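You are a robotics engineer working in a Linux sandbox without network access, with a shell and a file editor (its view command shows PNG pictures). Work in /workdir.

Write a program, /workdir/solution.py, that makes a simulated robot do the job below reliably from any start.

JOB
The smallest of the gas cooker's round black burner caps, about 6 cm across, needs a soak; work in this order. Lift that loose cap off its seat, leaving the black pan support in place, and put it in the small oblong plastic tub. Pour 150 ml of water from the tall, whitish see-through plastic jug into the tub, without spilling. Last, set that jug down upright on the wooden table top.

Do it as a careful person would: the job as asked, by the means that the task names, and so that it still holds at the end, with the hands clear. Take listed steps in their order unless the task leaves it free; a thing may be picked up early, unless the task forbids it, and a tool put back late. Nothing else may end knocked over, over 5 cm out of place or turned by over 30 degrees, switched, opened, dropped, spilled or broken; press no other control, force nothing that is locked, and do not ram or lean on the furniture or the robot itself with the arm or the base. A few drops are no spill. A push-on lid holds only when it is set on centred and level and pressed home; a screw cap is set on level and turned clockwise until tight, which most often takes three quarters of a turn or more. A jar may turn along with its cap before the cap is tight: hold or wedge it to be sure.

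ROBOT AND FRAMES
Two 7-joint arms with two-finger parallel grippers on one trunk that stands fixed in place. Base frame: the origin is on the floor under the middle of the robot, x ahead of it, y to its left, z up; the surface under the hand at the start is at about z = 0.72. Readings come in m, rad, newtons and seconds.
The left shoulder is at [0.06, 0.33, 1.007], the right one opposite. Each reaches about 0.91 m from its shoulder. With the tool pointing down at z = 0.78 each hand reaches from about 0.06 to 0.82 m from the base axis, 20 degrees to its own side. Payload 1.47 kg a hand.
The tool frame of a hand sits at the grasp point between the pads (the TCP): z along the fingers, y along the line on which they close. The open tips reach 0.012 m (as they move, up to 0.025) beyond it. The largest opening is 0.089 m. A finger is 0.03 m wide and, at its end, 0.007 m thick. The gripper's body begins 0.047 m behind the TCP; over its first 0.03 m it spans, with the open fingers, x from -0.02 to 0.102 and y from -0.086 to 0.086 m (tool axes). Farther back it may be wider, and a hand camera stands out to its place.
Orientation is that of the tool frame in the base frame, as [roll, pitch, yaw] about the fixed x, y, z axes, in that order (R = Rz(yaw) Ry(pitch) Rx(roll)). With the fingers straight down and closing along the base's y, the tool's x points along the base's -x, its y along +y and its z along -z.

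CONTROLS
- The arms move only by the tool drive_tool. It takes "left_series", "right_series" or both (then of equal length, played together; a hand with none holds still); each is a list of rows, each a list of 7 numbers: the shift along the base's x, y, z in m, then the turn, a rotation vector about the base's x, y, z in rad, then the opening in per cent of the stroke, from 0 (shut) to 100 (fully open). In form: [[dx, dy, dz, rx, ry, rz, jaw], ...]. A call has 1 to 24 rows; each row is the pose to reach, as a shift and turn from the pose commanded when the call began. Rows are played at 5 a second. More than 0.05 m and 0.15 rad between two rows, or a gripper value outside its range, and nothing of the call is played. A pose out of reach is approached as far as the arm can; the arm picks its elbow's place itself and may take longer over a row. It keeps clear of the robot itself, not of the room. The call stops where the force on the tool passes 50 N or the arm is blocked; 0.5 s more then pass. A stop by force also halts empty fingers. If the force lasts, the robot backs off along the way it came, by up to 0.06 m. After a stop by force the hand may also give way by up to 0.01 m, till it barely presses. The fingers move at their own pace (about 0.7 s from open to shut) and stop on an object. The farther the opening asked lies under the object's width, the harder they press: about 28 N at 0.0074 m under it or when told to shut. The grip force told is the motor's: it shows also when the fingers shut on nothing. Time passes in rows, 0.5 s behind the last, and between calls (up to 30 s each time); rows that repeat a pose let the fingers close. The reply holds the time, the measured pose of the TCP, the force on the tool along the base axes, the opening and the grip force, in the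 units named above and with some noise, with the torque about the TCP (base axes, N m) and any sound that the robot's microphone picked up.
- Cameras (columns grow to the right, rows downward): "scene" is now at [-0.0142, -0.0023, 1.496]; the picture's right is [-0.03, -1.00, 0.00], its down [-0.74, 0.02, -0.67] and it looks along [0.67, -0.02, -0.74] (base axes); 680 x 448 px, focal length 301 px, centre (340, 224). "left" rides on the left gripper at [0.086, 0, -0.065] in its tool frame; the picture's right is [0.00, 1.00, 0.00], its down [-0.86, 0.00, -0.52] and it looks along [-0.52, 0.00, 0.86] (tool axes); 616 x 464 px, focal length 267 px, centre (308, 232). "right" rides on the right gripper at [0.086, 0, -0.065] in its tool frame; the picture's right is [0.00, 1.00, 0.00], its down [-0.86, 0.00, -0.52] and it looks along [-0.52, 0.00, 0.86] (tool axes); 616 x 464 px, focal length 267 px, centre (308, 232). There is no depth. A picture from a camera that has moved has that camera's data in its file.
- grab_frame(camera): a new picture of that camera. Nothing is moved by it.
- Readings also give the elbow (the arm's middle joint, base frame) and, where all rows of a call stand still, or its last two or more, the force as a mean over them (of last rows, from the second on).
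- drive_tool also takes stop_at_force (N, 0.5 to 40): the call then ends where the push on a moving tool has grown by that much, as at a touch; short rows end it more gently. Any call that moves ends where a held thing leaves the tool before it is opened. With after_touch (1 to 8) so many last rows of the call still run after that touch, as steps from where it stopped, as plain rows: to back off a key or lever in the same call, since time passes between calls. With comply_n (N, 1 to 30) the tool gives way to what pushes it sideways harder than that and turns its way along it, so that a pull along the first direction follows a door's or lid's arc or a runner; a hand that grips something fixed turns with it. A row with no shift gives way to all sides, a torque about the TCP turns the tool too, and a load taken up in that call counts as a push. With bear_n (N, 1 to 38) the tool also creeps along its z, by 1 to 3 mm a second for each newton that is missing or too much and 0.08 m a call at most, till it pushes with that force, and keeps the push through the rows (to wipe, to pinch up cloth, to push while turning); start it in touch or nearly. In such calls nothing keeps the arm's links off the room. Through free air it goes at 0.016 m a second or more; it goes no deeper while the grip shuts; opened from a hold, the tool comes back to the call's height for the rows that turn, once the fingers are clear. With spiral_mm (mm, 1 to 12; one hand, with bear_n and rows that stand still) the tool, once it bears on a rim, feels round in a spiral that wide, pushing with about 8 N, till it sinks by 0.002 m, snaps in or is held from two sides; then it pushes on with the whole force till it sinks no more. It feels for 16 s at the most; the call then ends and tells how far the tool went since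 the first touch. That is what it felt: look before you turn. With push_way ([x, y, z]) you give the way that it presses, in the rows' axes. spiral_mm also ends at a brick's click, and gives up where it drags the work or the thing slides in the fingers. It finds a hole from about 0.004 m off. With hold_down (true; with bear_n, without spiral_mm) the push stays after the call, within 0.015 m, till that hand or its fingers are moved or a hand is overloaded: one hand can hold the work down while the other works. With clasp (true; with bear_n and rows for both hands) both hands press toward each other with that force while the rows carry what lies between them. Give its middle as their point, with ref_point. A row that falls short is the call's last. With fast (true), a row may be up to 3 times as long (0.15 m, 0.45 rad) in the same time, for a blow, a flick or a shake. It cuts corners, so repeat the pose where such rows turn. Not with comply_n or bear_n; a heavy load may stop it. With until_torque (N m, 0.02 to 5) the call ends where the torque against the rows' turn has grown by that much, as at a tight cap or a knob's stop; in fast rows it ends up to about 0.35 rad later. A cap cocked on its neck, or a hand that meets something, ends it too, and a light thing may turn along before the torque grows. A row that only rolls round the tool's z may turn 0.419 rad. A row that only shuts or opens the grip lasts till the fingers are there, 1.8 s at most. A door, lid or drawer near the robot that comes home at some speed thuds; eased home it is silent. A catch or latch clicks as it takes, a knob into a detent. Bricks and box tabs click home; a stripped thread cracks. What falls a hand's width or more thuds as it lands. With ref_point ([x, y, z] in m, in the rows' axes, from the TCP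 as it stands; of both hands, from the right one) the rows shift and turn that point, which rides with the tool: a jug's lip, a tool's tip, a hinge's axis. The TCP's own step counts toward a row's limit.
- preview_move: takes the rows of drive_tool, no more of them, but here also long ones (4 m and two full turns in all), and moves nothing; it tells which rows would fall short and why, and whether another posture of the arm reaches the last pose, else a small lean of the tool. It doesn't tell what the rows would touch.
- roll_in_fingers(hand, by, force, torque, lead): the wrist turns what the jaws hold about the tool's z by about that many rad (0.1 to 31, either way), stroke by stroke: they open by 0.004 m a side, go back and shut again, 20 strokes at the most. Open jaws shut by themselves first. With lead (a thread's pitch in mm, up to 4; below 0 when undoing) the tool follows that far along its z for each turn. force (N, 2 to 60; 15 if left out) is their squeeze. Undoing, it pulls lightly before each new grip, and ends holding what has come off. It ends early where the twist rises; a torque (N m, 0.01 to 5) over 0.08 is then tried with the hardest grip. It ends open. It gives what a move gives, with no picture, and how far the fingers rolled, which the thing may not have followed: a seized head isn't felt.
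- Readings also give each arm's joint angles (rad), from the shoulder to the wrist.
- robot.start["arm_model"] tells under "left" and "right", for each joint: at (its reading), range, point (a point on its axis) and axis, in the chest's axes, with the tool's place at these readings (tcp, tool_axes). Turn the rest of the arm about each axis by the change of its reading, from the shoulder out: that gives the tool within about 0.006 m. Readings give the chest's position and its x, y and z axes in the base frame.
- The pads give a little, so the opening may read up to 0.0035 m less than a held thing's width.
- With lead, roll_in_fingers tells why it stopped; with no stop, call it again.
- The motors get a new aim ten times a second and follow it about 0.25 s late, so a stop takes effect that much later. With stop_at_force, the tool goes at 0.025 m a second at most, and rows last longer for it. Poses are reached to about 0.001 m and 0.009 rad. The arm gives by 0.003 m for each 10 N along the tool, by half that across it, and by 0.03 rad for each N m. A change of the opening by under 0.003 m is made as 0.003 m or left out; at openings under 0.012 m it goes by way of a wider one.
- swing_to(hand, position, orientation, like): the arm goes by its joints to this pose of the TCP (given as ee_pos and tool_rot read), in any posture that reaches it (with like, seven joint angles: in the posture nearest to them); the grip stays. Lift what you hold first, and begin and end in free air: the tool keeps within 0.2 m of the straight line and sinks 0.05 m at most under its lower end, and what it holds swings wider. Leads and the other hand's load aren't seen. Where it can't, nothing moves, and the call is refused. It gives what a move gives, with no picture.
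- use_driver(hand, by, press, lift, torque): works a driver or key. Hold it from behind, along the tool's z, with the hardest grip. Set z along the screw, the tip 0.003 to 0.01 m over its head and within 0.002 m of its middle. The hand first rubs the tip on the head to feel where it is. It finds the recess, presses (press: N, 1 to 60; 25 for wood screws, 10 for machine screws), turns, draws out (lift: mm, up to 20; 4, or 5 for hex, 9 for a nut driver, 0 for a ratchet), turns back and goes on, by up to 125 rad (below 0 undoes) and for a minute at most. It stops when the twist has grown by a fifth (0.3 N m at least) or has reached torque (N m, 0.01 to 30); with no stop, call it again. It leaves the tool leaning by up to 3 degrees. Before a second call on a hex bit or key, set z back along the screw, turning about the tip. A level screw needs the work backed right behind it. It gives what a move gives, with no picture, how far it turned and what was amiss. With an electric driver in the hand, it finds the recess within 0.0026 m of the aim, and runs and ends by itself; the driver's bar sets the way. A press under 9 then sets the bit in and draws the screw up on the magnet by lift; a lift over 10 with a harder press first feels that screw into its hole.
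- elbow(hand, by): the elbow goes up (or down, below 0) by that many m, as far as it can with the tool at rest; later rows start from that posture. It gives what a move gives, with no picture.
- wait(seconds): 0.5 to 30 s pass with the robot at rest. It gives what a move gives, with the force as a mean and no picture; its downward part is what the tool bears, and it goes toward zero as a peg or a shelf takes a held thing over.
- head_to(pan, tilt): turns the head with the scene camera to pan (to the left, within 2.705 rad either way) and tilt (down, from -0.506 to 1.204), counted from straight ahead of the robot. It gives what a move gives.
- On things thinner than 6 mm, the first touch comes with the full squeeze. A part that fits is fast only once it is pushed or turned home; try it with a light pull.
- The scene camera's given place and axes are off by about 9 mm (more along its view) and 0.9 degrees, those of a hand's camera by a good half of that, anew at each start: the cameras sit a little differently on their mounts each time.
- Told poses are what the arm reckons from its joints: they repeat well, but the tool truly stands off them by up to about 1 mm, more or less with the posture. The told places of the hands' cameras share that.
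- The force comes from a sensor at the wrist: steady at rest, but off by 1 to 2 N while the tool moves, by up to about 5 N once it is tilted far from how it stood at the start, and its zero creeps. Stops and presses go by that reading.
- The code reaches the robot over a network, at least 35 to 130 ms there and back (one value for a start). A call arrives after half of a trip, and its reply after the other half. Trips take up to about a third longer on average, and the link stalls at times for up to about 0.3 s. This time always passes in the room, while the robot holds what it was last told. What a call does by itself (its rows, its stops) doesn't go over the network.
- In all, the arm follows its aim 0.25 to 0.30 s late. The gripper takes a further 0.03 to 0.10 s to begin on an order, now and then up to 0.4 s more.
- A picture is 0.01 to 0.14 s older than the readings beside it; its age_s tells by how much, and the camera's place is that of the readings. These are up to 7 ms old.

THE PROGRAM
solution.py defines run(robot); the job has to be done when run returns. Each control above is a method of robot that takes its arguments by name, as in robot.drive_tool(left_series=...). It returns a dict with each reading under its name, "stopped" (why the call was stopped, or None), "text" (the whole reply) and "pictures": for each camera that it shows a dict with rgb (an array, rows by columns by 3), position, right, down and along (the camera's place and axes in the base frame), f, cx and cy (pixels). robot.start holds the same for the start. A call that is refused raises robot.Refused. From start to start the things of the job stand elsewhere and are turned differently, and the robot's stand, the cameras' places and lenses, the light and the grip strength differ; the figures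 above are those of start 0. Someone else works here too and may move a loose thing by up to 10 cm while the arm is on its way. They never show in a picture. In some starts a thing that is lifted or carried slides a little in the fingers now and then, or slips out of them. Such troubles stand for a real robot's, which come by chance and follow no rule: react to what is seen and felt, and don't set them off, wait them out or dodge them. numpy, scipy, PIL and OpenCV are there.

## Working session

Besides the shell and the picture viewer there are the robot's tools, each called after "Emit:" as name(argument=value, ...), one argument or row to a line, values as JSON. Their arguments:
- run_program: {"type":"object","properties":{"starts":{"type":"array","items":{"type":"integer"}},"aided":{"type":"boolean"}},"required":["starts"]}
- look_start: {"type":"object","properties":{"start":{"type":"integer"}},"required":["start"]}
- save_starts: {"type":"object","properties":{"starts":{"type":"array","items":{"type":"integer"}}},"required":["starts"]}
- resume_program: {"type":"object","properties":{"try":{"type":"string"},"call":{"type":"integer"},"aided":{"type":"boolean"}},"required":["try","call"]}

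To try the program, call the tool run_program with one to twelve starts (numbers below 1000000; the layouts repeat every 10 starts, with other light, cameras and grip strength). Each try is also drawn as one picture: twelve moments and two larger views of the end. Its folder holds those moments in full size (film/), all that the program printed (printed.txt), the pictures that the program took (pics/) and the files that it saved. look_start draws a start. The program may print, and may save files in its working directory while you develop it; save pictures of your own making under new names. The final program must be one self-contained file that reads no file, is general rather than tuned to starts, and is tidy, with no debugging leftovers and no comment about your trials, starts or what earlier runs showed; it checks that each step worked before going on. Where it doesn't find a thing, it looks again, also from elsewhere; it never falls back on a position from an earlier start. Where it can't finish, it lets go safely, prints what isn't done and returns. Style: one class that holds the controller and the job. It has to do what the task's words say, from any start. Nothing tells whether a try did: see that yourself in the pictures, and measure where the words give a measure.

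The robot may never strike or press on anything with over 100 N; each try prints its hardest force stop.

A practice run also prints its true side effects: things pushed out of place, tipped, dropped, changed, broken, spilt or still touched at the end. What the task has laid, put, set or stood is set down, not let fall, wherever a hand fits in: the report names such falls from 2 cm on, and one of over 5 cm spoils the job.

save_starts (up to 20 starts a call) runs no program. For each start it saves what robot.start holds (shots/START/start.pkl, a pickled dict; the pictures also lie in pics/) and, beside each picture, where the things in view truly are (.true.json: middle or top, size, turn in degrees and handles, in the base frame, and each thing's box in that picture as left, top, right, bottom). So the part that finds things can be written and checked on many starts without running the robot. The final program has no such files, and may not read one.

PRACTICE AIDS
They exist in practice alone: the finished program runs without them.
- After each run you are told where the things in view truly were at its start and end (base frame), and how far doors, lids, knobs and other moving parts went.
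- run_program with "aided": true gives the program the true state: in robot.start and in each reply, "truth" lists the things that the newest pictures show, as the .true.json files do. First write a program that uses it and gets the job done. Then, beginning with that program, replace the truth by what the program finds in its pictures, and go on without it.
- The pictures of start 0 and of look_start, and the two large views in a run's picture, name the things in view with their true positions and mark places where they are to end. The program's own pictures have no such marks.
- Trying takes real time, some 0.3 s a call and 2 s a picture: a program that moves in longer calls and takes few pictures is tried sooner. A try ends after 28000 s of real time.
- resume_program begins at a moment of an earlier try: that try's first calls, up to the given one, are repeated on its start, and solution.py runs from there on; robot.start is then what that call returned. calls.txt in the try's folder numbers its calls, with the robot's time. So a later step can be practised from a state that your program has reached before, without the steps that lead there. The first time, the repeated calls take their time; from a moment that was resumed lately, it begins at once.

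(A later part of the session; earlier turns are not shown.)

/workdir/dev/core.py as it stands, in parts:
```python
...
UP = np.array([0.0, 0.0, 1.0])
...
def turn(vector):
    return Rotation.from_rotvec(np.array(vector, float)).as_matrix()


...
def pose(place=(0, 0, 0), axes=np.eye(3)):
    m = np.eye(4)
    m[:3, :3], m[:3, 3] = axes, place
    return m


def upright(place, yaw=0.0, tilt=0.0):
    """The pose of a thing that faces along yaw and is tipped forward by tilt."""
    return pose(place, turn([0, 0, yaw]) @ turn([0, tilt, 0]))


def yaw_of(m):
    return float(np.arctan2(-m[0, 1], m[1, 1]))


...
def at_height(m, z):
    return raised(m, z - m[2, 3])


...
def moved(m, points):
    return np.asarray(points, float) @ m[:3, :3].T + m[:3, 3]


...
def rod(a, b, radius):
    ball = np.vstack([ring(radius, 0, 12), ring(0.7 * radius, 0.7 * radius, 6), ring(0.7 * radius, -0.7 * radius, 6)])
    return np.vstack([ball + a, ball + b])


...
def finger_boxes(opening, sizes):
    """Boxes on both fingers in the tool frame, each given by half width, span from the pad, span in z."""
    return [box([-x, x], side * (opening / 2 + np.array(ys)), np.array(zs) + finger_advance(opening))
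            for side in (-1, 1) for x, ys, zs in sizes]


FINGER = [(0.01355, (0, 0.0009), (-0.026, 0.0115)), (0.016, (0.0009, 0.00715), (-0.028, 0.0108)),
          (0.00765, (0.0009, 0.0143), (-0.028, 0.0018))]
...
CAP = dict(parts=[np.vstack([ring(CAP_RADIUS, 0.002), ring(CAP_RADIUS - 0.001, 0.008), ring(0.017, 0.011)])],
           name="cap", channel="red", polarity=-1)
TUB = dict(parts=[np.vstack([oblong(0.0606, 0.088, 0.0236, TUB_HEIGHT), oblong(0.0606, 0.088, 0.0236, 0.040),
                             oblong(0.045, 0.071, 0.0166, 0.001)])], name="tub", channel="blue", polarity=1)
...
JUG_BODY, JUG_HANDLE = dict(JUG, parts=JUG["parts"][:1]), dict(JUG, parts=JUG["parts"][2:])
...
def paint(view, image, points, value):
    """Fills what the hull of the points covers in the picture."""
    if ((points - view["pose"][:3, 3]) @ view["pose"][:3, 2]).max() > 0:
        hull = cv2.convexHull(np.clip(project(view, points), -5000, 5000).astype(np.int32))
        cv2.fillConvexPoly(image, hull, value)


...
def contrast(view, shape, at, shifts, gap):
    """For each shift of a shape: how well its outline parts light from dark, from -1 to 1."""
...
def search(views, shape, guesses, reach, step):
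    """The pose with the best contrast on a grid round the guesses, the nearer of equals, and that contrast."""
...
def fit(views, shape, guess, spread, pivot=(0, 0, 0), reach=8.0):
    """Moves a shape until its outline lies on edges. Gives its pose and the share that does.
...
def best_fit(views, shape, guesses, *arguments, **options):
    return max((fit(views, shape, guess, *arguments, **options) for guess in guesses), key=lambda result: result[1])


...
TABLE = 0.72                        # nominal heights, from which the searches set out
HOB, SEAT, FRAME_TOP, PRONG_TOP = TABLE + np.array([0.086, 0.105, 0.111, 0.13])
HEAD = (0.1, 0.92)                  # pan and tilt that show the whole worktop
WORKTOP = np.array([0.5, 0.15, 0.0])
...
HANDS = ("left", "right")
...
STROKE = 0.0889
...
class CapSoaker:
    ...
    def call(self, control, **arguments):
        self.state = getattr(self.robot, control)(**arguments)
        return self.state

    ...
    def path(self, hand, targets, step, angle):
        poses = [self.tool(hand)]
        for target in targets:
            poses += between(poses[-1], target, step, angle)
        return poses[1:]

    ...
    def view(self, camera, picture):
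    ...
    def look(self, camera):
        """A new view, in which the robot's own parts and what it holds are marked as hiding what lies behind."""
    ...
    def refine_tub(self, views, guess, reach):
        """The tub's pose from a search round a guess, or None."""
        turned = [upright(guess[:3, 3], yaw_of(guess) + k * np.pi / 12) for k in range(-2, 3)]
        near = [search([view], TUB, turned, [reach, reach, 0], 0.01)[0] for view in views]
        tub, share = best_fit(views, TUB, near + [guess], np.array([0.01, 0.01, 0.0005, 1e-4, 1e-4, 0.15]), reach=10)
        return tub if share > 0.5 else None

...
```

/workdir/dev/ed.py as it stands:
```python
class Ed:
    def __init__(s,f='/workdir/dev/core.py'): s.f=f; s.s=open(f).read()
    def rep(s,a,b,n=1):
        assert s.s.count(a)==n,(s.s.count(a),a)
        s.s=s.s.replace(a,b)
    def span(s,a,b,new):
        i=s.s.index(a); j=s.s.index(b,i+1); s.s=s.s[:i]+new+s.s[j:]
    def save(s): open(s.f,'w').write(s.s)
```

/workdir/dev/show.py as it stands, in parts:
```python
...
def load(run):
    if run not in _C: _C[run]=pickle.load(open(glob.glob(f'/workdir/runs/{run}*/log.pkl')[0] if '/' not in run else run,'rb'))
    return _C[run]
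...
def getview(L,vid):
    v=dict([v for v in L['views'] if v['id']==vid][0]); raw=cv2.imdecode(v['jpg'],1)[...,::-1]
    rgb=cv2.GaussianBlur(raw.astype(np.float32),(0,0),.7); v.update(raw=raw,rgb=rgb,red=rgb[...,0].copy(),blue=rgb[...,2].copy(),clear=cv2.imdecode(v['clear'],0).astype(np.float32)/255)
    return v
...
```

```bash
cd /workdir; cat > dev/t_sight2.py <<'E'
import sys; sys.path.insert(0,'/workdir/dev')
from show import *
S=pickle.load(open('dev/scenes.pkl','rb'))
def mk(v):
    rgb=cv2.GaussianBlur(v['raw'].astype(np.float32),(0,0),.7); return dict(v,rgb=rgb,red=rgb[...,0].copy(),blue=rgb[...,2].copy())
def sight(view,shape,guesses,reach,doubt):
    spread=np.array([.01,.01,doubt,1e-4,1e-4,.15]); R=[]
    for g in guesses:
        near,score=search([view],shape,[g],[*reach,0],0.008 if shape is CAP else 0.012)
        found,share=fit([view],shape,near,spread,reach=4); R.append((score*share,score,share,found))
    return max(R,key=lambda r:r[0])
for st,v in S:
    v=mk(v); T=v['truth']; tub=np.array(T['clear plastic tub']['centre'])*[1,1,0]+[0,0,.72]; jug=np.array(T['plastic jug']['centre']); cap=np.array(T['small burner cap']['centre'])
    m,sc,sh,r=sight(v,TUB,[upright(WORKTOP+TABLE*UP,k*np.pi/12) for k in range(12)],(.33,.55),.02)
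    out='%4s tub %.2f %.2f err %s'%(st,sc,sh,((r[:3,3]-tub)*1e3).round())
    c=v['pose'][:3,3]; a=r[:3,3]-c; b=tub-c; a/=np.linalg.norm(a); b/=np.linalg.norm(b)
    for name,P in (('tr',pose(tub-r[:3,3])@v['pose']),('rot',pose(c,turn(np.cross(a,b))@v['pose'][:3,:3]))):
        w=dict(v,pose=P)
        m,sc,sh,j=sight(w,JUG_BODY,[pose(WORKTOP+z*UP) for z in (FRAME_TOP,TABLE)],(.33,.55),1e-4)
        m2,sc2,sh2,k=sight(w,CAP,[at_height(j,z) for z in (SEAT,TABLE)],(.25,.25),1e-4)
        out+=' | %s jug %.2f %.2f e%3.0f cap %.2f %.2f e%3.0f'%(name,sc,sh,1e3*np.linalg.norm((j[:3,3]-jug)[:2]),sc2,sh2,1e3*np.linalg.norm((k[:3,3]-cap)[:2]))
    print(out,flush=True)
E
time python3 dev/t_sight2.py
```

```text
  76 tub 1.00 1.00 err [ 5.  6. -1.] | tr jug 0.98 0.92 e 17 cap 0.98 1.00 e  2 | rot jug 0.98 0.92 e 15 cap 0.99 1.00 e  1
  75 tub 0.98 1.00 err [11.  6. -2.] | tr jug 0.97 0.86 e 19 cap 0.98 1.00 e  7 | rot jug 1.00 0.92 e 14 cap 0.99 1.00 e  2
  72 tub 0.79 0.63 err [39. 28. -2.] | tr jug 0.72 0.49 e 31 cap 0.94 0.82 e 32 | rot jug 0.93 0.74 e 23 cap 0.94 1.00 e 13
  71 tub 0.92 1.00 err [ 6. -6.  2.] | tr jug 0.98 0.88 e 18 cap 0.98 1.00 e  6 | rot jug 0.98 0.90 e 17 cap 0.98 1.00 e  5
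  69 tub 1.00 1.00 err [ 4.  4. -5.] | tr jug 0.98 0.91 e 19 cap 0.97 1.00 e  1 | rot jug 1.00 0.92 e 16 cap 0.97 1.00 e  3
  67 tub 1.00 1.00 err [-9. 15. -1.] | tr jug 0.98 0.92 e 18 cap 0.97 1.00 e  2 | rot jug 0.95 0.92 e 19 cap 0.98 0.96 e  2
  63 tub 0.99 1.00 err [-8. 12.  2.] | tr jug 0.99 0.91 e 19 cap 0.97 1.00 e  4 | rot jug 0.98 0.87 e 20 cap 0.97 1.00 e  5
  60 tub 1.00 1.00 err [ 6. 10. -6.] | tr jug 0.98 0.90 e 19 cap 0.97 1.00 e  2 | rot jug 1.00 0.92 e 15 cap 0.98 1.00 e  3
  66 tub 1.00 1.00 err [10.  5. -5.] | tr jug 0.97 0.89 e 18 cap 0.97 1.00 e  4 | rot jug 0.99 0.93 e 14 cap 0.96 1.00 e  3
  64 tub 1.00 1.00 err [  6. -12.   3.] | tr jug 0.95 0.70 e 20 cap 0.98 1.00 e  9 | rot jug 0.96 0.73 e 19 cap 0.98 1.00 e  8
  62 tub 0.96 0.98 err [-9. -4.  5.] | tr jug 0.98 0.91 e 19 cap 0.97 1.00 e  2 | rot jug 0.95 0.76 e 20 cap 0.98 1.00 e  8
  61 tub 0.67 1.00 err [ 6. -3.  7.] | tr jug 0.94 0.87 e 22 cap 0.96 1.00 e  6 | rot jug 0.93 0.76 e 22 cap 0.96 1.00 e  6
 107 tub 1.00 1.00 err [-3.  0. 11.] | tr jug 0.95 0.89 e 19 cap 0.96 1.00 e  1 | rot jug 0.90 0.70 e 20 cap 0.95 0.96 e  4
 106 tub 1.00 1.00 err [ 4.  2. -3.] | tr jug 0.97 0.86 e 17 cap 0.98 1.00 e  3 | rot jug 0.98 0.92 e 16 cap 0.98 1.00 e  2
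  57 tub 1.00 1.00 err [-7.  5.  8.] | tr jug 0.98 0.89 e 17 cap 0.96 1.00 e  2 | rot jug 0.95 0.73 e 19 cap 0.97 1.00 e  3
  56 tub 1.00 1.00 err [ -2. -16. -10.] | tr jug 0.99 0.92 e 17 cap 0.99 1.00 e  1 | rot jug 1.00 0.93 e 15 cap 0.99 1.00 e  3
  55 tub 0.96 1.00 err [16. 12.  4.] | tr jug 0.95 0.72 e 23 cap 0.96 1.00 e  9 | rot jug 0.98 0.90 e 20 cap 0.95 1.00 e  4
  54 tub 1.00 1.00 err [5. 6. 2.] | tr jug 0.97 0.90 e 18 cap 0.98 0.95 e  2 | rot jug 0.98 0.91 e 18 cap 0.98 0.96 e  2
  53 tub 0.91 1.00 err [  3.   8. -13.] | tr jug 0.95 0.91 e 21 cap 0.96 0.96 e  9 | rot jug 0.99 0.80 e 16 cap 0.96 0.96 e  8
  52 tub 0.93 0.95 err [-1.  2. 10.] | tr jug 0.98 0.92 e 19 cap 0.97 1.00 e  2 | rot jug 0.94 0.76 e 21 cap 0.98 1.00 e  7
  51 tub 0.78 1.00 err [-2. -3.  6.] | tr jug 0.98 0.89 e 20 cap 0.96 1.00 e  4 | rot jug 0.96 0.72 e 22 cap 0.96 1.00 e  7
  50 tub 0.91 1.00 err [ 1. -5. 19.] | tr jug 0.94 0.77 e 20 cap 0.96 1.00 e  6 | rot jug 0.89 0.68 e 25 cap 0.95 1.00 e 11
  49 tub 1.00 0.96 err [ 7.  5. -2.] | tr jug 0.99 0.90 e 19 cap 0.98 1.00 e  1 | rot jug 1.00 0.92 e 17 cap 0.98 1.00 e  2
  47 tub 1.00 1.00 err [-1. -7.  5.] | tr jug 0.98 0.88 e 17 cap 0.98 0.96 e  3 | rot jug 0.96 0.88 e 18 cap 0.98 0.96 e  2
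  46 tub 1.00 0.94 err [  2.  -2. -22.] | tr jug 0.98 0.92 e 18 cap 0.98 1.00 e  4 | rot jug 0.98 0.81 e 13 cap 0.97 0.95 e 10
  45 tub 0.97 1.00 err [-5.  7. -5.] | tr jug 0.96 0.86 e 23 cap 0.98 1.00 e  4 | rot jug 0.97 0.89 e 22 cap 0.98 1.00 e  6
  44 tub 1.00 1.00 err [-8. -3.  5.] | tr jug 0.95 0.85 e 18 cap 0.96 0.92 e  3 | rot jug 0.92 0.69 e 20 cap 0.97 0.88 e  8
  42 tub 0.91 0.96 err [-10.  -4.   5.] | tr jug 0.98 0.92 e 21 cap 0.96 1.00 e  8 | rot jug 0.95 0.73 e 21 cap 0.96 1.00 e  8
  40 tub 1.00 1.00 err [ 1. -0.  1.] | tr jug 0.97 0.88 e 20 cap 0.99 1.00 e  3 | rot jug 0.97 0.88 e 20 cap 0.99 1.00 e  3
  39 tub 1.00 1.00 err [-2. -4. 20.] | tr jug 0.96 0.85 e 20 cap 0.98 1.00 e  6 | rot jug 0.89 0.69 e 22 cap 0.98 1.00 e 11
  38 tub 1.00 1.00 err [ 7.  9. -1.] | tr jug 0.98 0.90 e 19 cap 0.96 1.00 e  2 | rot jug 1.00 0.91 e 16 cap 0.96 0.95 e  2
  32 tub 0.90 0.95 err [-6. -7.  6.] | tr jug 0.97 0.92 e 17 cap 0.93 1.00 e  5 | rot jug 0.94 0.76 e 19 cap 0.94 1.00 e  9
  37 tub 1.00 1.00 err [11. -3.  7.] | tr jug 0.95 0.91 e 18 cap 0.95 0.96 e  4 | rot jug 0.96 0.91 e 18 cap 0.95 1.00 e  2
  36 tub 1.00 1.00 err [-24.  -5.  14.] | tr jug 0.94 0.72 e 17 cap 0.97 0.88 e  4 | rot jug 0.73 0.46 e 25 cap 0.97 0.91 e 20
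  35 tub 1.00 1.00 err [ 4. -5.  6.] | tr jug 0.99 0.91 e 20 cap 1.00 1.00 e  2 | rot jug 0.98 0.90 e 21 cap 0.99 1.00 e  2
  34 tub 1.00 1.00 err [ 3. -9.  8.] | tr jug 0.97 0.76 e 16 cap 0.99 1.00 e  3 | rot jug 0.94 0.71 e 17 cap 0.99 1.00 e  3
  33 tub 0.96 1.00 err [15.  3. -2.] | tr jug 0.94 0.91 e 20 cap 0.95 1.00 e  7 | rot jug 0.98 0.88 e 15 cap 0.96 0.92 e  5
  31 tub 0.75 1.00 err [-5.  2.  6.] | tr jug 0.96 0.90 e 20 cap 0.97 0.96 e  2 | rot jug 0.93 0.73 e 22 cap 0.97 1.00 e  8
  30 tub 1.00 1.00 err [  8. -14.  -4.] | tr jug 0.92 0.76 e 20 cap 0.96 0.96 e  7 | rot jug 0.96 0.92 e 18 cap 0.96 1.00 e  1
  28 tub 0.91 1.00 err [ -7.  -7. -28.] | tr jug 0.98 0.91 e 16 cap 0.95 0.95 e  5 | rot jug 1.00 0.80 e 10 cap 0.93 0.91 e 11
  26 tub 1.00 1.00 err [13.  8.  3.] | tr jug 0.98 0.92 e 19 cap 0.99 1.00 e  3 | rot jug 1.00 0.94 e 16 cap 0.99 1.00 e  4
  25 tub 0.94 1.00 err [ 1.  1. -2.] | tr jug 0.96 0.92 e 18 cap 0.97 1.00 e  3 | rot jug 0.96 0.92 e 17 cap 0.97 1.00 e  3
  22 tub 0.86 0.93 err [13. -5. -6.] | tr jug 0.98 0.93 e 19 cap 0.94 0.96 e  5 | rot jug 0.99 0.80 e 19 cap 0.94 0.96 e 11
  21 tub 0.87 1.00 err [-3. -9.  7.] | tr jug 0.98 0.87 e 19 cap 0.97 1.00 e  5 | rot jug 0.96 0.74 e 21 cap 0.98 1.00 e  9
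  20 tub 1.00 1.00 err [  5. -15.   8.] | tr jug 0.91 0.72 e 21 cap 0.95 0.96 e  8 | rot jug 0.92 0.73 e 21 cap 0.95 1.00 e  6
  18 tub 0.98 1.00 err [ -5.   3. -11.] | tr jug 0.97 0.92 e 19 cap 0.97 1.00 e  2 | rot jug 0.99 0.92 e 16 cap 0.97 1.00 e  2
  16 tub 1.00 1.00 err [-24. -15.  -6.] | tr jug 0.96 0.83 e 19 cap 0.94 1.00 e  3 | rot jug 0.91 0.72 e 22 cap 0.94 1.00 e  9
  15 tub 0.94 1.00 err [-1.  2. 10.] | tr jug 0.96 0.88 e 23 cap 0.93 1.00 e  5 | rot jug 0.93 0.72 e 25 cap 0.94 1.00 e  9
  11 tub 0.82 1.00 err [-17.   1.   0.] | tr jug 0.98 0.92 e 18 cap 0.98 1.00 e  4 | rot jug 0.92 0.70 e 23 cap 0.98 1.00 e  9
  10 tub 1.00 1.00 err [  1. -16. -10.] | tr jug 0.96 0.86 e 19 cap 0.98 1.00 e  2 | rot jug 0.99 0.90 e 15 cap 0.98 1.00 e  4
   3 tub 0.98 1.00 err [ 9.  3. -3.] | tr jug 0.98 0.90 e 18 cap 0.97 1.00 e  2 | rot jug 1.00 0.93 e 14 cap 0.97 1.00 e  6
   2 tub 0.88 0.95 err [  5. -21.   4.] | tr jug 0.97 0.91 e 17 cap 0.94 1.00 e  2 | rot jug 0.94 0.90 e 20 cap 0.94 0.96 e  5
   9 tub 1.00 0.98 err [-8. 19. 10.] | tr jug 0.97 0.92 e 19 cap 0.98 1.00 e  3 | rot jug 0.92 0.72 e 20 cap 1.00 1.00 e  7
   8 tub 1.00 1.00 err [-15.   1.   0.] | tr jug 0.99 0.89 e 18 cap 0.98 0.95 e  2 | rot jug 0.95 0.72 e 19 cap 0.99 1.00 e  5
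   7 tub 1.00 1.00 err [-5.  2. 13.] | tr jug 0.97 0.90 e 18 cap 0.97 1.00 e  4 | rot jug 0.92 0.71 e 20 cap 0.96 1.00 e  8
   6 tub 1.00 1.00 err [-9. -5. -2.] | tr jug 0.95 0.79 e 18 cap 0.97 1.00 e  5 | rot jug 0.93 0.72 e 18 cap 0.98 1.00 e  7
   5 tub 1.00 1.00 err [-16.  -7.  -2.] | tr jug 0.99 0.93 e 20 cap 0.99 1.00 e  7 | rot jug 0.97 0.84 e 24 cap 0.99 1.00 e  9
   4 tub 1.00 1.00 err [-6.  2.  5.] | tr jug 0.98 0.90 e 16 cap 0.98 1.00 e  1 | rot jug 0.95 0.71 e 17 cap 0.98 1.00 e  3
   1 tub 0.80 1.00 err [ -2.   1. -10.] | tr jug 0.96 0.91 e 19 cap 0.96 1.00 e  1 | rot jug 0.99 0.92 e 15 cap 0.95 1.00 e  3
   0 tub 1.00 1.00 err [-10.  -1.  -4.] | tr jug 0.95 0.90 e 20 cap 0.98 1.00 e  3 | rot jug 0.94 0.77 e 20 cap 0.98 1.00 e  6
real	0m24.858s
user	0m23.561s
sys	0m3.831s
```

```bash
cd /workdir; cat > dev/t_sight3.py <<'E'
import sys; sys.path.insert(0,'/workdir/dev')
from show import *
S=pickle.load(open('dev/scenes.pkl','rb'))
def mk(v):
    rgb=cv2.GaussianBlur(v['raw'].astype(np.float32),(0,0),.7); return dict(v,rgb=rgb,red=rgb[...,0].copy(),blue=rgb[...,2].copy())
def sight(view,shape,guesses,reach,spread,rch):
    R=[]
    for g in guesses:
        near,score=search([view],shape,[g],[*reach,0],0.008 if shape is CAP else 0.012)
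        found,share=fit([view],shape,near,np.array(spread),reach=rch); R.append((score*share,score,share,found))
    return max(R,key=lambda r:r[0])
def slide(view,m,z):
    c=view['pose'][:3,3]; return c+(m[:3,3]-c)*(z-c[2])/(m[2,3]-c[2])
amp=float(sys.argv[1]); rng=np.random.default_rng(1); out={}
for st,v in S:
    v=mk(v); T=v['truth']; tub=np.array(T['clear plastic tub']['centre'])*[1,1,0]+[0,0,.72]; jug=np.array(T['plastic jug']['centre'])+[.019,0,0]; cap=np.array(T['small burner cap']['centre'])
    v['pose']=v['pose']@pose(rng.normal(0,.005*amp,3)*[1,1,1.6],turn(rng.normal(0,.009*amp,3)))
    for name,ts,js,mode,rch in (('old',[.01,.01,.02,1e-4,1e-4,.15],[.01,.01,1e-4,1e-4,1e-4,.15],'tr',4),('mix',[.01,.01,.02,1e-4,1e-4,.15],[.01,.01,1e-4,1e-4,1e-4,.15],'mix',4),
        ('free',[.03,.03,.03,.02,.02,.15],[.03,.03,.03,.02,.02,.15],'mix',4),('free5',[.03,.03,.03,.02,.02,.15],[.03,.03,.03,.02,.02,.15],'mix',6),('freetr',[.03,.03,.03,.02,.02,.15],[.03,.03,.03,.02,.02,.15],'tr',4)):
        m,sc,sh,r=sight(v,TUB,[upright(WORKTOP+TABLE*UP,k*np.pi/12) for k in range(12)],(.33,.55),ts,rch)
        a,b=(moved(np.linalg.inv(v['pose']),p) for p in (r[:3,3],tub))
        ax=turn(np.cross(a,b)/(a@b)) if mode=='mix' else np.eye(3)
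        w=dict(v,pose=v['pose']@pose(b-ax@a,ax))
        m1,sc,sh,j=sight(w,JUG_BODY,[pose(WORKTOP+z*UP) for z in (FRAME_TOP,TABLE)],(.33,.55),js,rch)
        m2,sc2,sh2,k=sight(w,CAP,[pose([*j[:2,3],z]) for z in (SEAT,TABLE)],(.25,.25),js,rch)
        out.setdefault(name,[]).append((m,m1,m2,1e3*np.linalg.norm((slide(w,j,FRAME_TOP)-jug)[:2]),1e3*np.linalg.norm((slide(w,k,SEAT)-cap)[:2]),1e3*abs(j[2,3]-FRAME_TOP),1e3*abs(k[2,3]-SEAT)))
for n,r in out.items():
    r=np.array(r); print('%-7s'%n,'merit tub/jug/cap p0,5,50',np.percentile(r[:,:3],[0,5,50],axis=0).T.round(2).tolist(),'err jug/cap/dzj/dzc p50,95,100',np.percentile(r[:,3:],[50,95,100],axis=0).T.round(0).tolist(), 'st72',r[2].round(2))
E
python3 dev/t_sight3.py 0 > /tmp/a.log & python3 dev/t_sight3.py 2.5 > /tmp/b.log; wait; cat /tmp/a.log; echo; cat /tmp/b.log
```

```text
old     merit tub/jug/cap p0,5,50 [[0.5, 0.78, 1.0], [0.35, 0.68, 0.87], [0.81, 0.88, 0.97]] err jug/cap/dzj/dzc p50,95,100 [[2.0, 5.0, 21.0], [3.0, 9.0, 32.0], [0.0, 0.0, 0.0], [0.0, 0.0, 0.0]] st72 [ 0.5   0.35  0.81 20.75 32.24  0.    0.  ]
mix     merit tub/jug/cap p0,5,50 [[0.5, 0.78, 1.0], [0.33, 0.71, 0.87], [0.78, 0.9, 0.97]] err jug/cap/dzj/dzc p50,95,100 [[2.0, 6.0, 24.0], [3.0, 8.0, 32.0], [0.0, 0.0, 0.0], [0.0, 0.0, 0.0]] st72 [ 0.5   0.33  0.78 23.65 31.62  0.    0.  ]
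free    merit tub/jug/cap p0,5,50 [[0.67, 0.78, 1.0], [0.84, 0.85, 0.89], [0.89, 0.92, 0.97]] err jug/cap/dzj/dzc p50,95,100 [[2.0, 5.0, 7.0], [3.0, 7.0, 9.0], [6.0, 10.0, 13.0], [4.0, 9.0, 12.0]] st72 [0.77 0.92 0.94 3.2  6.09 0.12 1.81]
free5   merit tub/jug/cap p0,5,50 [[0.67, 0.78, 1.0], [0.84, 0.85, 0.89], [0.89, 0.92, 0.97]] err jug/cap/dzj/dzc p50,95,100 [[2.0, 5.0, 7.0], [3.0, 7.0, 9.0], [6.0, 10.0, 13.0], [3.0, 9.0, 12.0]] st72 [0.78 0.92 0.94 3.13 6.03 0.28 2.98]
freetr  merit tub/jug/cap p0,5,50 [[0.67, 0.78, 1.0], [0.83, 0.85, 0.89], [0.89, 0.9, 0.97]] err jug/cap/dzj/dzc p50,95,100 [[3.0, 5.0, 7.0], [4.0, 8.0, 9.0], [6.0, 10.0, 13.0], [4.0, 10.0, 12.0]] st72 [0.77 0.92 0.94 4.27 2.54 0.44 0.1 ]

old     merit tub/jug/cap p0,5,50 [[0.33, 0.47, 0.94], [0.22, 0.38, 0.78], [0.46, 0.8, 0.97]] err jug/cap/dzj/dzc p50,95,100 [[5.0, 33.0, 485.0], [8.0, 58.0, 496.0], [0.0, 0.0, 0.0], [0.0, 0.0, 105.0]] st72 [  0.5    0.24   0.46  32.84 357.55   0.   105.  ]
mix     merit tub/jug/cap p0,5,50 [[0.33, 0.47, 0.94], [0.16, 0.33, 0.82], [0.73, 0.82, 0.97]] err jug/cap/dzj/dzc p50,95,100 [[5.0, 27.0, 394.0], [7.0, 36.0, 402.0], [0.0, 0.0, 111.0], [0.0, 0.0, 105.0]] st72 [ 0.5   0.31  0.73 16.53 35.17  0.    0.  ]
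free    merit tub/jug/cap p0,5,50 [[0.38, 0.54, 0.97], [0.74, 0.81, 0.88], [0.81, 0.92, 0.97]] err jug/cap/dzj/dzc p50,95,100 [[4.0, 16.0, 22.0], [7.0, 21.0, 28.0], [6.0, 23.0, 32.0], [4.0, 12.0, 15.0]] st72 [ 0.7   0.89  0.95  9.52 14.89  5.69  2.4 ]
free5   merit tub/jug/cap p0,5,50 [[0.49, 0.54, 0.97], [0.76, 0.84, 0.88], [0.81, 0.92, 0.97]] err jug/cap/dzj/dzc p50,95,100 [[4.0, 16.0, 23.0], [7.0, 21.0, 30.0], [6.0, 18.0, 27.0], [4.0, 12.0, 14.0]] st72 [ 0.65  0.86  0.95  8.88 14.78  8.23  3.38]
freetr  merit tub/jug/cap p0,5,50 [[0.38, 0.54, 0.97], [0.54, 0.79, 0.88], [0.82, 0.89, 0.97]] err jug/cap/dzj/dzc p50,95,100 [[4.0, 16.0, 27.0], [8.0, 23.0, 34.0], [7.0, 16.0, 37.0], [5.0, 10.0, 16.0]] st72 [0.7  0.92 0.94 1.89 6.32 2.16 4.75]
```

```bash
cd /workdir; cat > dev/t_sight4.py <<'E'
import sys; sys.path.insert(0,'/workdir/dev')
from show import *
S=pickle.load(open('dev/scenes.pkl','rb'))
def mk(v):
    rgb=cv2.GaussianBlur(v['raw'].astype(np.float32),(0,0),.7); return dict(v,rgb=rgb,red=rgb[...,0].copy(),blue=rgb[...,2].copy())
LOOSE=np.array([.03,.03,.03,.02,.02,.15])
def sight(view,shape,guesses,reach,mode):
    R=[]
    for g in guesses:
        near,score=search([view],shape,[g],[*reach,0],0.008 if shape is CAP else 0.012)
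        found,share=fit([view],shape,near,LOOSE,reach=6)
        c2=contrast(view,shape,found,np.zeros((1,3)),.004)[0]; dz=abs(found[2,3]-g[2,3])
        R.append(({'grid':score*share,'post':c2*share-3*dz,'post5':c2*share-5*max(dz-.02,0)}[mode],g[2,3],found))
    return max(R,key=lambda r:r[0])
def slide(view,m,z):
    c=view['pose'][:3,3]; return c+(m[:3,3]-c)*(z-c[2])/(m[2,3]-c[2])
def masked(v,pts):
    w=dict(v,clear=v['clear'].copy()); paint(dict(w,pose=v['p0']),w['clear'],pts,0); return w
amp=float(sys.argv[1]); rng=np.random.default_rng(1); out={}
for st,v in S:
    v=mk(v); T=v['truth']; tub=np.array(T['clear plastic tub']['centre'])*[1,1,0]+[0,0,.72]; jug=np.array(T['plastic jug']['centre'])+[.019,0,0]; cap=np.array(T['small burner cap']['centre'])
    v['p0']=v['pose']; v['pose']=v['pose']@pose(rng.normal(0,.005*amp,3)*[1,1,1.6],turn(rng.normal(0,.009*amp,3)))
    for mode in ('grid','post','post5'):
        G=[upright(WORKTOP+TABLE*UP,k*np.pi/12) for k in range(12)]
        m,_,r=sight(v,TUB,G,(.33,.55),mode); f=sight(masked(v,rod(tub,tub,.14)),TUB,G,(.33,.55),mode)[0]
        a,b=(moved(np.linalg.inv(v['pose']),p) for p in (r[:3,3],tub))
        ax=turn(np.cross(a,b)/(a@b))
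        w=dict(v,pose=v['pose']@pose(b-ax@a,ax))
        G=[pose(WORKTOP+z*UP) for z in (FRAME_TOP,TABLE)]
        m1,z1,j=sight(w,JUG_BODY,G,(.33,.55),mode); f1=sight(masked(w,rod(jug-.07*UP,jug+.07*UP,.09)),JUG_BODY,G,(.33,.55),mode)[0]
        G=[pose([*j[:2,3],z]) for z in (SEAT,TABLE)]
        m2,z2,k=sight(w,CAP,G,(.25,.25),mode); f2=sight(masked(w,rod(cap,cap,.06)),CAP,G,(.25,.25),mode)[0]
        out.setdefault(mode,[]).append((m,m1,m2,f,f1,f2,1e3*np.linalg.norm((slide(w,j,z1)-jug)[:2]),1e3*np.linalg.norm((slide(w,k,z2)-cap)[:2])))
for n,r in out.items():
    r=np.array(r); print('%-7s'%n,'merit p0,5,50',np.percentile(r[:,:3],[0,5,50],axis=0).T.round(2).tolist(),'false p50,95,100',np.percentile(r[:,3:6],[50,95,100],axis=0).T.round(2).tolist(),'err',np.percentile(r[:,6:],[50,95,100],axis=0).T.round(0).tolist())
E
python3 dev/t_sight4.py 0 > /tmp/a.log & python3 dev/t_sight4.py 2.5 > /tmp/b.log; wait; cat /tmp/a.log; echo; cat /tmp/b.log
```

```text
grid    merit p0,5,50 [[0.67, 0.78, 1.0], [0.84, 0.85, 0.89], [0.89, 0.92, 0.97]] false p50,95,100 [[0.32, 0.38, 0.39], [0.11, 0.16, 0.17], [0.48, 0.58, 0.67]] err [[2.0, 5.0, 7.0], [3.0, 7.0, 9.0]]
post    merit p0,5,50 [[0.83, 0.85, 0.98], [0.83, 0.84, 0.87], [0.87, 0.91, 0.96]] false p50,95,100 [[0.3, 0.38, 0.39], [0.07, 0.14, 0.15], [0.45, 0.54, 0.58]] err [[2.0, 5.0, 7.0], [3.0, 7.0, 9.0]]
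post5   merit p0,5,50 [[0.85, 0.88, 1.0], [0.86, 0.86, 0.88], [0.88, 0.92, 0.97]] false p50,95,100 [[0.32, 0.38, 0.41], [0.09, 0.15, 0.16], [0.46, 0.53, 0.64]] err [[2.0, 5.0, 7.0], [3.0, 7.0, 9.0]]

grid    merit p0,5,50 [[0.49, 0.54, 0.97], [0.76, 0.84, 0.88], [0.81, 0.92, 0.97]] false p50,95,100 [[0.32, 0.38, 0.39], [0.1, 0.17, 0.18], [0.48, 0.57, 0.67]] err [[4.0, 16.0, 23.0], [7.0, 21.0, 30.0]]
post    merit p0,5,50 [[0.71, 0.8, 0.94], [0.79, 0.83, 0.86], [0.77, 0.89, 0.95]] false p50,95,100 [[0.3, 0.36, 0.39], [0.07, 0.13, 0.17], [0.45, 0.53, 0.62]] err [[4.0, 16.0, 23.0], [7.0, 21.0, 30.0]]
post5   merit p0,5,50 [[0.75, 0.8, 1.0], [0.84, 0.86, 0.88], [0.77, 0.91, 0.97]] false p50,95,100 [[0.32, 0.38, 0.4], [0.1, 0.15, 0.19], [0.45, 0.54, 0.63]] err [[4.0, 16.0, 23.0], [7.0, 21.0, 30.0]]
```

```bash
cd /workdir; cat > /tmp/e.py <<'E'
import sys; sys.path.insert(0,'/workdir/dev')
from ed import Ed
e=Ed()
e.span('''    def sight(self, shape, guesses''','''    def refine_tub(''','''    def sight(self, shape, guesses, reach):
        """Looks for a shape round the guesses with the scene camera, turning the head if need be."""
        for pan, tilt in ((None, None), (0.45, 0.85), (-0.25, 0.85), HEAD):
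            if pan is not None:
                self.call("head_to", pan=pan, tilt=tilt)
            view, best, merit = self.look("scene"), None, 0.5
            for guess in guesses:
                near, _ = search([view], shape, [guess], [*reach, 0], 0.008 if shape is CAP else 0.012)
                found, share = fit([view], shape, near, SCENE_DOUBT, reach=6)
                sunk, ray = guess[2, 3] - found[2, 3], found[:3, 3] - view["pose"][:3, 3]
                score = share * contrast(view, shape, found)[0] - 3 * abs(sunk)
                if score > merit:
                    best, merit = upright(found[:3, 3] + ray * sunk / ray[2], yaw_of(found)), score
            if best is not None:
                return view, best
        raise RuntimeError(f"the scene camera does not show the {shape['name']}")

    def sight_tub(self):
        return self.sight(TUB, [upright(WORKTOP + TABLE * UP, k * np.pi / 12) for k in range(12)], (0.33, 0.55))

''')
e.rep('''        scene, rough = self.sight_tub(TABLE, 0.02)
        self.tub = self.refine_tub([self.look("left"), self.look("right")], at_height(rough, TABLE), 0.04)
        if self.tub is None:
            raise RuntimeError("the hand cameras do not see the tub")
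        self.mount["scene"] = pose((self.tub[:3, 3] - rough[:3, 3]) @ scene["pose"][:3, :3])
''','''        scene, rough = self.sight_tub()
        self.tub = self.refine_tub([self.look("left"), self.look("right")], rough, 0.09)
        if self.tub is None:
            raise RuntimeError("the hand cameras do not see the tub")
        seeming = fit([scene], TUB, rough, SCENE_DOUBT, reach=6)[0]
        seen, known = moved(np.linalg.inv(scene["pose"]), [seeming[:3, 3], self.tub[:3, 3]])
        axes = turn(np.cross(seen, known) / (seen @ known))
        self.mount["scene"] = pose(known - axes @ seen, axes)
''')
e.rep('''self.sight_tub(self.tub[2, 3])[1]''','''self.sight_tub()[1]''')
e.rep('''def contrast(view, shape, at, shifts, gap):''','''def contrast(view, shape, at, shifts=np.zeros((1, 3)), gap=0.003):''')
e.rep('''contrast(view, JUG_HANDLE, r[0], np.zeros((1, 3)), 0.003)[0])''','''contrast(view, JUG_HANDLE, r[0])[0])''')
e.rep('''WORKTOP = np.array([0.5, 0.15, 0.0])
''','''WORKTOP = np.array([0.5, 0.15, 0.0])
SCENE_DOUBT = np.array([0.03, 0.03, 0.03, 0.02, 0.02, 0.15])    # how far off a pose may seem to that camera
''')
e.save()
E
python3 /tmp/e.py; grep -h "  mount" runs/*/dev.txt | sed 's/.*mount//' | tr -d '[]' | awk '{print $1,$2,$3,$4,$5,$6,$7,$9}' | sort -u > /tmp/m.txt; python3 - <<'E'
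import numpy as np
R=[l.split() for l in open('/tmp/m.txt')]; A=np.array([[float(x) for x in r[1:]] for r in R if len(r)==8])
print(len(A)); print(A.mean(0).round(1)); print(A.std(0).round(1)); print(A.min(0)); print(A.max(0)); print(np.sort(A[:,6])[:20])
E
grep -h "does not show the fingers" runs/*/dev.txt | wc -l
```

```text
160
[-0.1  0.7  0.5  2.6 -0.2  0.6  0.8]
[3.2 3.3 6.7 2.5 3.2 4.5 0.1]
[ -9.4   -8.2  -14.    -4.5   -8.2  -14.3    0.58]
[ 7.1   7.9  15.    9.5   7.1   8.4   0.95]
[0.58 0.59 0.62 0.63 0.63 0.64 0.65 0.66 0.66 0.66 0.67 0.67 0.67 0.67
 0.67 0.67 0.67 0.68 0.68 0.68]
0
```

```bash
cd /workdir; cat > dev/t_cal.py <<'E'
import sys; sys.path.insert(0,'/workdir/dev')
from show import *
import glob,time
rng=np.random.default_rng(0); seen=set(); out={}
for f in sorted(glob.glob('/workdir/runs/0[12]*/log.pkl'))[::-1]:
    st=f.split('start')[1].split('/')[0]
    if st in seen or int(st)%2!=int(sys.argv[1]): continue
    L=pickle.load(open(f,'rb'))
    if L['views'][0]['clock']>0 or 'mount' not in L: continue
    seen.add(st)
    for h in HANDS:
        vs=[getview(L,v['id']) for v in [v for v in L['views'] if v['camera']==h][:2]]
        view=vs[1]; view['red']=np.maximum(vs[0]['red'],vs[1]['red']); true=L['mount'][h]
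        fingers=dict(parts=finger_boxes(min(view['state'][h+'_opening'],STROKE),FINGER),channel='red',polarity=-1)
        told=true@pose(rng.normal(0,2,3)*[.0033,.0033,.0067],turn(rng.normal(0,.008,3))); view['pose']=told
        for name,reach,zs in (('old',[.014,.012,.004],np.linspace(-.018,.018,7)),('new',[.022,.016,.004],np.linspace(-.03,.03,11))):
            t=time.process_time()
            g=[search([view],fingers,[pose(z*UP)],reach,.002)[0] for z in zs]
            s,share=best_fit([view],fingers,g,np.array([.004]*3+[.006]*3),told[:3,3])
            m=np.linalg.inv(s)@told
            P=[[0,0,0],[0,0,.05]]; e=np.linalg.norm(moved(m@np.linalg.inv(true),P)-P,axis=1)
            out.setdefault(name,[]).append((share,*(e*1e3),time.process_time()-t))
for n,r in out.items():
    r=np.array(r); print(n,len(r),np.percentile(r,[0,5,50,95,100],axis=0).T.round(2).tolist())
E
python3 dev/t_cal.py 0 > /tmp/a.log & python3 dev/t_cal.py 1 > /tmp/b.log; wait; cat /tmp/a.log; echo; cat /tmp/b.log
```

```text
Traceback (most recent call last):
  File "/workdir/dev/t_cal.py", line 13, in <module>
    view=vs[1]; view['red']=np.maximum(vs[0]['red'],vs[1]['red']); true=L['mount'][h]
         ~~^^^
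IndexError: list index out of range
Traceback (most recent call last):
  File "/workdir/dev/t_cal.py", line 13, in <module>
    view=vs[1]; view['red']=np.maximum(vs[0]['red'],vs[1]['red']); true=L['mount'][h]
         ~~^^^
IndexError: list index out of range
```

```bash
cd /workdir; sed -i "s/if L\['views'\]\[0\]\['clock'\]>0 or 'mount' not in L: continue/if L['views'][0]['clock']>0 or 'mount' not in L or len(L['views'])<12 or L['views'][2]['clock']>15: continue/" dev/t_cal.py; python3 dev/t_cal.py 0 > /tmp/a.log & python3 dev/t_cal.py 1 > /tmp/b.log; wait; cat /tmp/a.log; echo; cat /tmp/b.log
```

```text
old 56 [[0.38, 0.42, 0.76, 0.92, 0.95], [0.02, 0.02, 0.11, 9.74, 53.39], [0.04, 0.08, 0.29, 9.89, 53.58], [0.2, 0.23, 0.27, 0.33, 0.4]]
new 56 [[0.62, 0.66, 0.78, 0.92, 0.95], [0.02, 0.02, 0.1, 0.99, 6.75], [0.04, 0.08, 0.28, 1.33, 6.75], [0.44, 0.49, 0.59, 0.81, 1.31]]

old 48 [[0.38, 0.51, 0.75, 0.89, 0.94], [0.01, 0.03, 0.13, 5.84, 48.92], [0.06, 0.09, 0.36, 5.87, 49.25], [0.2, 0.23, 0.27, 0.33, 0.35]]
new 48 [[0.63, 0.67, 0.77, 0.89, 0.94], [0.01, 0.02, 0.11, 0.49, 1.38], [0.06, 0.09, 0.32, 0.97, 1.62], [0.45, 0.49, 0.58, 0.9, 0.98]]
```

```bash
cd /workdir; cat > /tmp/e.py <<'E'
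import sys; sys.path.insert(0,'/workdir/dev')
from ed import Ed
e=Ed()
e.rep('''[0.014, 0.012, 0.004], 0.002)[0]
                   for z in np.linspace(-0.018, 0.018, 7)]''','''[0.022, 0.016, 0.004], 0.002)[0]
                   for z in np.linspace(-0.03, 0.03, 11)]''')
e.save()
E
python3 /tmp/e.py; cat dev/ev.sh; dev/ev.sh 021_start67 150 245 | cut -c1-190 | head -70
```

```text
#!/bin/bash
# ev.sh run from to
awk -v a=$2 -v b=$3 '{t=$0; sub(/^\[ */,"",t); sub(/\].*/,"",t); if (t+0>=a && t+0<=b) print}' runs/$1/dev.txt | grep -E "dropped|STOPPED|touch|> feel|< refine_cap|< slide_cap|< close_on|^\[[ 0-9.]*\] ! (close|slide|hover|refine|approach)|< find_tub|sight cap" | sed -E 's/y-?0.0 t-?0.0//; s/ tub \[[0-9. ]*tool/ tool/; s/drive_tool stopped in//; s/L\[.*//' | cut -c1-175
[ 155.5] END dropped rim [-0.26   0.086 -0.075] tub -0.001 tilt 72
[ 166.3] < find_tub True (0.4763 0.0212 0.7205 y57.9 t-0.0) cap [ 0.441 -0.027  0.751] y-30.0 t72 tub [0.478 0.027 0.741] y-123.0 t0 jug [0.458 0.5   0.976] y11.0 t9
[ 175.4] < refine_cap  (0.4427 -0.0228 0.7465 ) cap [ 0.441 -0.027  0.751] y-30.0 t72 tool [ 0.4452 -0.0698  0.8308]
[ 177.2] < refine_cap  (0.4434 -0.0230 0.7438 ) cap [ 0.441 -0.027  0.751] y-30.0 t72 tool [ 0.4424 -0.0222  0.8311]
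[ 180.4] > feel call 123 right (0.4494 -0.0050 0.7590 y0.0 t-180.0)
[ 180.4] touch 124  row 9 (right hand): the [-3.0, -5.5, -9.1] [0.0, -0.2, 0.0]
[ 190.0] < slide_cap  (0.4763 0.0212 0.7205 ) cap [ 0.431 -0.041  0.725] y-25.0 t0 tool [0.4822 0.0388 0.8315]
[ 193.4] ! refine_cap RuntimeError('the hand camera does not show the cap') 
[ 201.6] < find_tub True (0.4763 0.0212 0.7205 y57.9 t-0.0) cap [ 0.431 -0.041  0.725] y-25.0 t0 tub [0.478 0.032 0.741] y-124.0 t0 jug [0.458 0.5   0.976] y11.0 t9
[ 210.4] < refine_cap  (0.4307 -0.0423 0.7226 ) cap [ 0.431 -0.041  0.725] y-25.0 t0 tool [ 0.4205 -0.0859  0.8308]
[ 212.4] < refine_cap  (0.4318 -0.0429 0.7194 ) cap [ 0.431 -0.041  0.725] y-25.0 t0 tool [ 0.4303 -0.0419  0.7855]
[ 213.8] > feel call 144 right (0.4318 -0.0429 0.7285 y-30.0 t-180.0)
[ 213.8] touch 145  row 17 (right hand): th [-3.2, -5.6, -8.7] [-0.1, -0.4, 1.0]
[ 224.5] > feel call 147 right (0.4323 -0.0426 0.7619 y-30.0 t179.8)
[ 227.7] < close_on_cap  (0.4318 -0.0429 0.7194 ) cap [ 0.429 -0.043  0.774] y-22.0 t1 tool [ 0.4314 -0.0432  0.7939]
[ 240.6] END dropped seat [-0.013  0.004  0.008] tub 0.160 tilt 0
```

```bash
cd /workdir; dev/ev.sh 021_start71 44 200 | cut -c1-190 | head -70
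```

```text
[  46.3] END dropped tub [-0.394  0.056 -0.096] tub -0.042 tilt 0
[  53.3] < find_tub False (0.2943 0.0209 0.7180 y40.5 t0.0) cap [ 0.307 -0.006  0.729] y-127.0 t0 tub [0.293 0.025 0.741] y-140.0 t0 jug [0.62  0.077 0.937] y-4.0 t0
[  59.9] < refine_cap  (0.3081 -0.0061 0.7261 ) cap [ 0.307 -0.006  0.729] y-127.0 t0 tool [ 0.2994 -0.0498  0.8274]
[  61.8] < refine_cap  (0.3070 -0.0062 0.7239 ) cap [ 0.307 -0.006  0.729] y-127.0 t0 tool [ 0.3088 -0.0062  0.8289]
[  64.7] > feel call 53 right (0.3070 -0.0062 0.7391 y-180.0 t-180.0)
[  67.7] touch 55  row 8 (right hand): the [-0.6, 0.5, 0.3] [-0.4, -0.2, 0.7]
[  74.3] < slide_cap  (0.2943 0.0209 0.7180 ) cap [0.296 0.02  0.729] y-127.0 t0 tool [0.294  0.0207 0.8277]
[  76.3] < refine_cap  (0.2962 0.0203 0.7256 ) cap [0.296 0.02  0.729] y-127.0 t0 tool [0.2944 0.0214 0.784 ]
[  79.6] > feel call 62 right (0.2962 0.0203 0.7409 y-180.0 t-180.0)
[  79.6] touch 63  row 8 (right hand): the [-0.8, 0.4, 0.6] [0.3, 0.0, 0.9]
[  83.8] < slide_cap  (0.2943 0.0209 0.7180 ) cap [0.294 0.022 0.729] y-127.0 t0 tool [0.2938 0.0214 0.7831]
[  85.9] < refine_cap  (0.2944 0.0217 0.7256 ) cap [0.294 0.022 0.729] y-127.0 t0 tool [0.2943 0.0203 0.7845]
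[  89.2] > feel call 70 right (0.2944 0.0217 0.7408 y-180.0 t-180.0)
[  89.2] touch 71  row 9 (right hand): the [-0.7, 0.4, 0.7] [-0.3, -0.3, 0.6]
[  95.5] < slide_cap  (0.3180 0.0403 0.7180 ) cap [0.318 0.04  0.729] y-128.0 t0 tool [0.3178 0.041  0.7831]
[  96.7] < refine_cap  (0.3182 0.0409 0.7239 ) cap [0.318 0.04  0.729] y-128.0 t0 tool [0.3186 0.0398 0.8284]
[ 102.0] > feel call 77 right (0.3182 0.0409 0.7260 y-50.0 t-180.0)
[ 102.0] touch 78  row 3 (right hand): the [-0.7, 0.4, 0.8] [-0.2, -0.5, 0.7]
[ 104.5] ! close_on_cap RuntimeError('the fingers met something beside the cap') 
[ 114.2] < find_tub False (0.3059 0.0680 0.7175 y40.1 t0.0) cap [0.318 0.04  0.729] y-128.0 t0 tub [0.305 0.072 0.741] y-140.0 t0 jug [0.62  0.077 0.937] y-4.0 t0
[ 120.9] < refine_cap  (0.3181 0.0411 0.7241 ) cap [0.318 0.04  0.729] y-128.0 t0 tool [ 0.3094 -0.0041  0.8278]
[ 122.6] < refine_cap  (0.3182 0.0406 0.7240 ) cap [0.318 0.04  0.729] y-128.0 t0 tool [0.3187 0.0401 0.8278]
[ 125.5] > feel call 94 right (0.3182 0.0406 0.7392 y-180.0 t-180.0)
[ 128.5] touch 96  row 8 (right hand): the [-1.0, 0.3, 0.5] [-0.2, -0.8, 0.8]
[ 135.3] < slide_cap  (0.3059 0.0680 0.7175 ) cap [0.308 0.068 0.729] y-128.0 t0 tool [0.3056 0.068  0.826 ]
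[ 137.3] < refine_cap  (0.3082 0.0686 0.7255 ) cap [0.308 0.068 0.729] y-128.0 t0 tool [0.3056 0.0681 0.7837]
[ 140.6] > feel call 103 right (0.3082 0.0686 0.7408 y-180.0 t-180.0)
[ 140.6] touch 104  row 8 (right hand): the [-0.9, 0.1, 0.5] [0.1, -0.5, 0.6]
[ 144.8] < slide_cap  (0.3059 0.0680 0.7175 ) cap [0.306 0.068 0.729] y-128.0 t0 tool [0.3059 0.0679 0.7817]
[ 146.6] < refine_cap  (0.3067 0.0687 0.7254 ) cap [0.306 0.068 0.729] y-128.0 t0 tool [0.3051 0.0672 0.784 ]
[ 149.9] > feel call 111 right (0.3067 0.0687 0.7406 y-180.0 t-180.0)
[ 149.9] touch 112  row 8 (right hand): the [-0.7, 0.2, 0.5] [0.3, 0.0, 0.7]
[ 156.1] < slide_cap  (0.3367 0.0675 0.7175 ) cap [0.336 0.069 0.729] y-128.0 t0 tool [0.3367 0.0674 0.7818]
[ 157.4] < refine_cap  (0.3357 0.0694 0.7238 ) cap [0.336 0.069 0.729] y-128.0 t0 tool [0.3365 0.0676 0.8284]
[ 160.2] > feel call 118 right (0.3357 0.0694 0.7391 y-170.0 t-180.0)
[ 163.2] touch 120  row 8 (right hand): the [-0.6, 0.2, 0.4] [0.1, -0.1, 0.7]
[ 169.8] < slide_cap  (0.3059 0.0680 0.7175 ) cap [0.307 0.069 0.729] y-128.0 t0 tool [0.3062 0.068  0.8271]
[ 171.1] < refine_cap  (0.3072 0.0693 0.7252 ) cap [0.307 0.069 0.729] y-128.0 t0 tool [0.3054 0.0683 0.7827]
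[ 174.3] > feel call 126 right (0.3072 0.0693 0.7404 y-180.0 t-180.0)
[ 174.3] touch 127  row 8 (right hand): the [-0.7, 0.1, 0.4] [0.3, -0.2, 0.8]
[ 180.4] < slide_cap  (0.2841 0.0884 0.7175 ) cap [0.285 0.088 0.729] y-128.0 t0 tool [0.2838 0.0882 0.7809]
[ 181.6] < refine_cap  (0.2847 0.0880 0.7240 ) cap [0.285 0.088 0.729] y-128.0 t0 tool [0.2846 0.0881 0.8293]
[ 184.5] > feel call 133 right (0.2847 0.0880 0.7393 y-180.0 t-180.0)
[ 187.5] touch 135  row 8 (right hand): the [-0.9, 0.1, 0.6] [-0.1, 0.1, 1.1]
[ 194.1] < slide_cap  (0.3059 0.0680 0.7175 ) cap [0.305 0.07  0.729] y-128.0 t0 tool [0.3063 0.0681 0.8275]
[ 196.1] < refine_cap  (0.3053 0.0702 0.7254 ) cap [0.305 0.07  0.729] y-128.0 t0 tool [0.3057 0.0677 0.7831]
[ 199.4] > feel call 142 right (0.3053 0.0702 0.7407 y-180.0 t-180.0)
[ 199.4] touch 143  row 2 (right hand): the [-0.8, 0.1, 0.4] [0.9, 0.3, 2.7]
```

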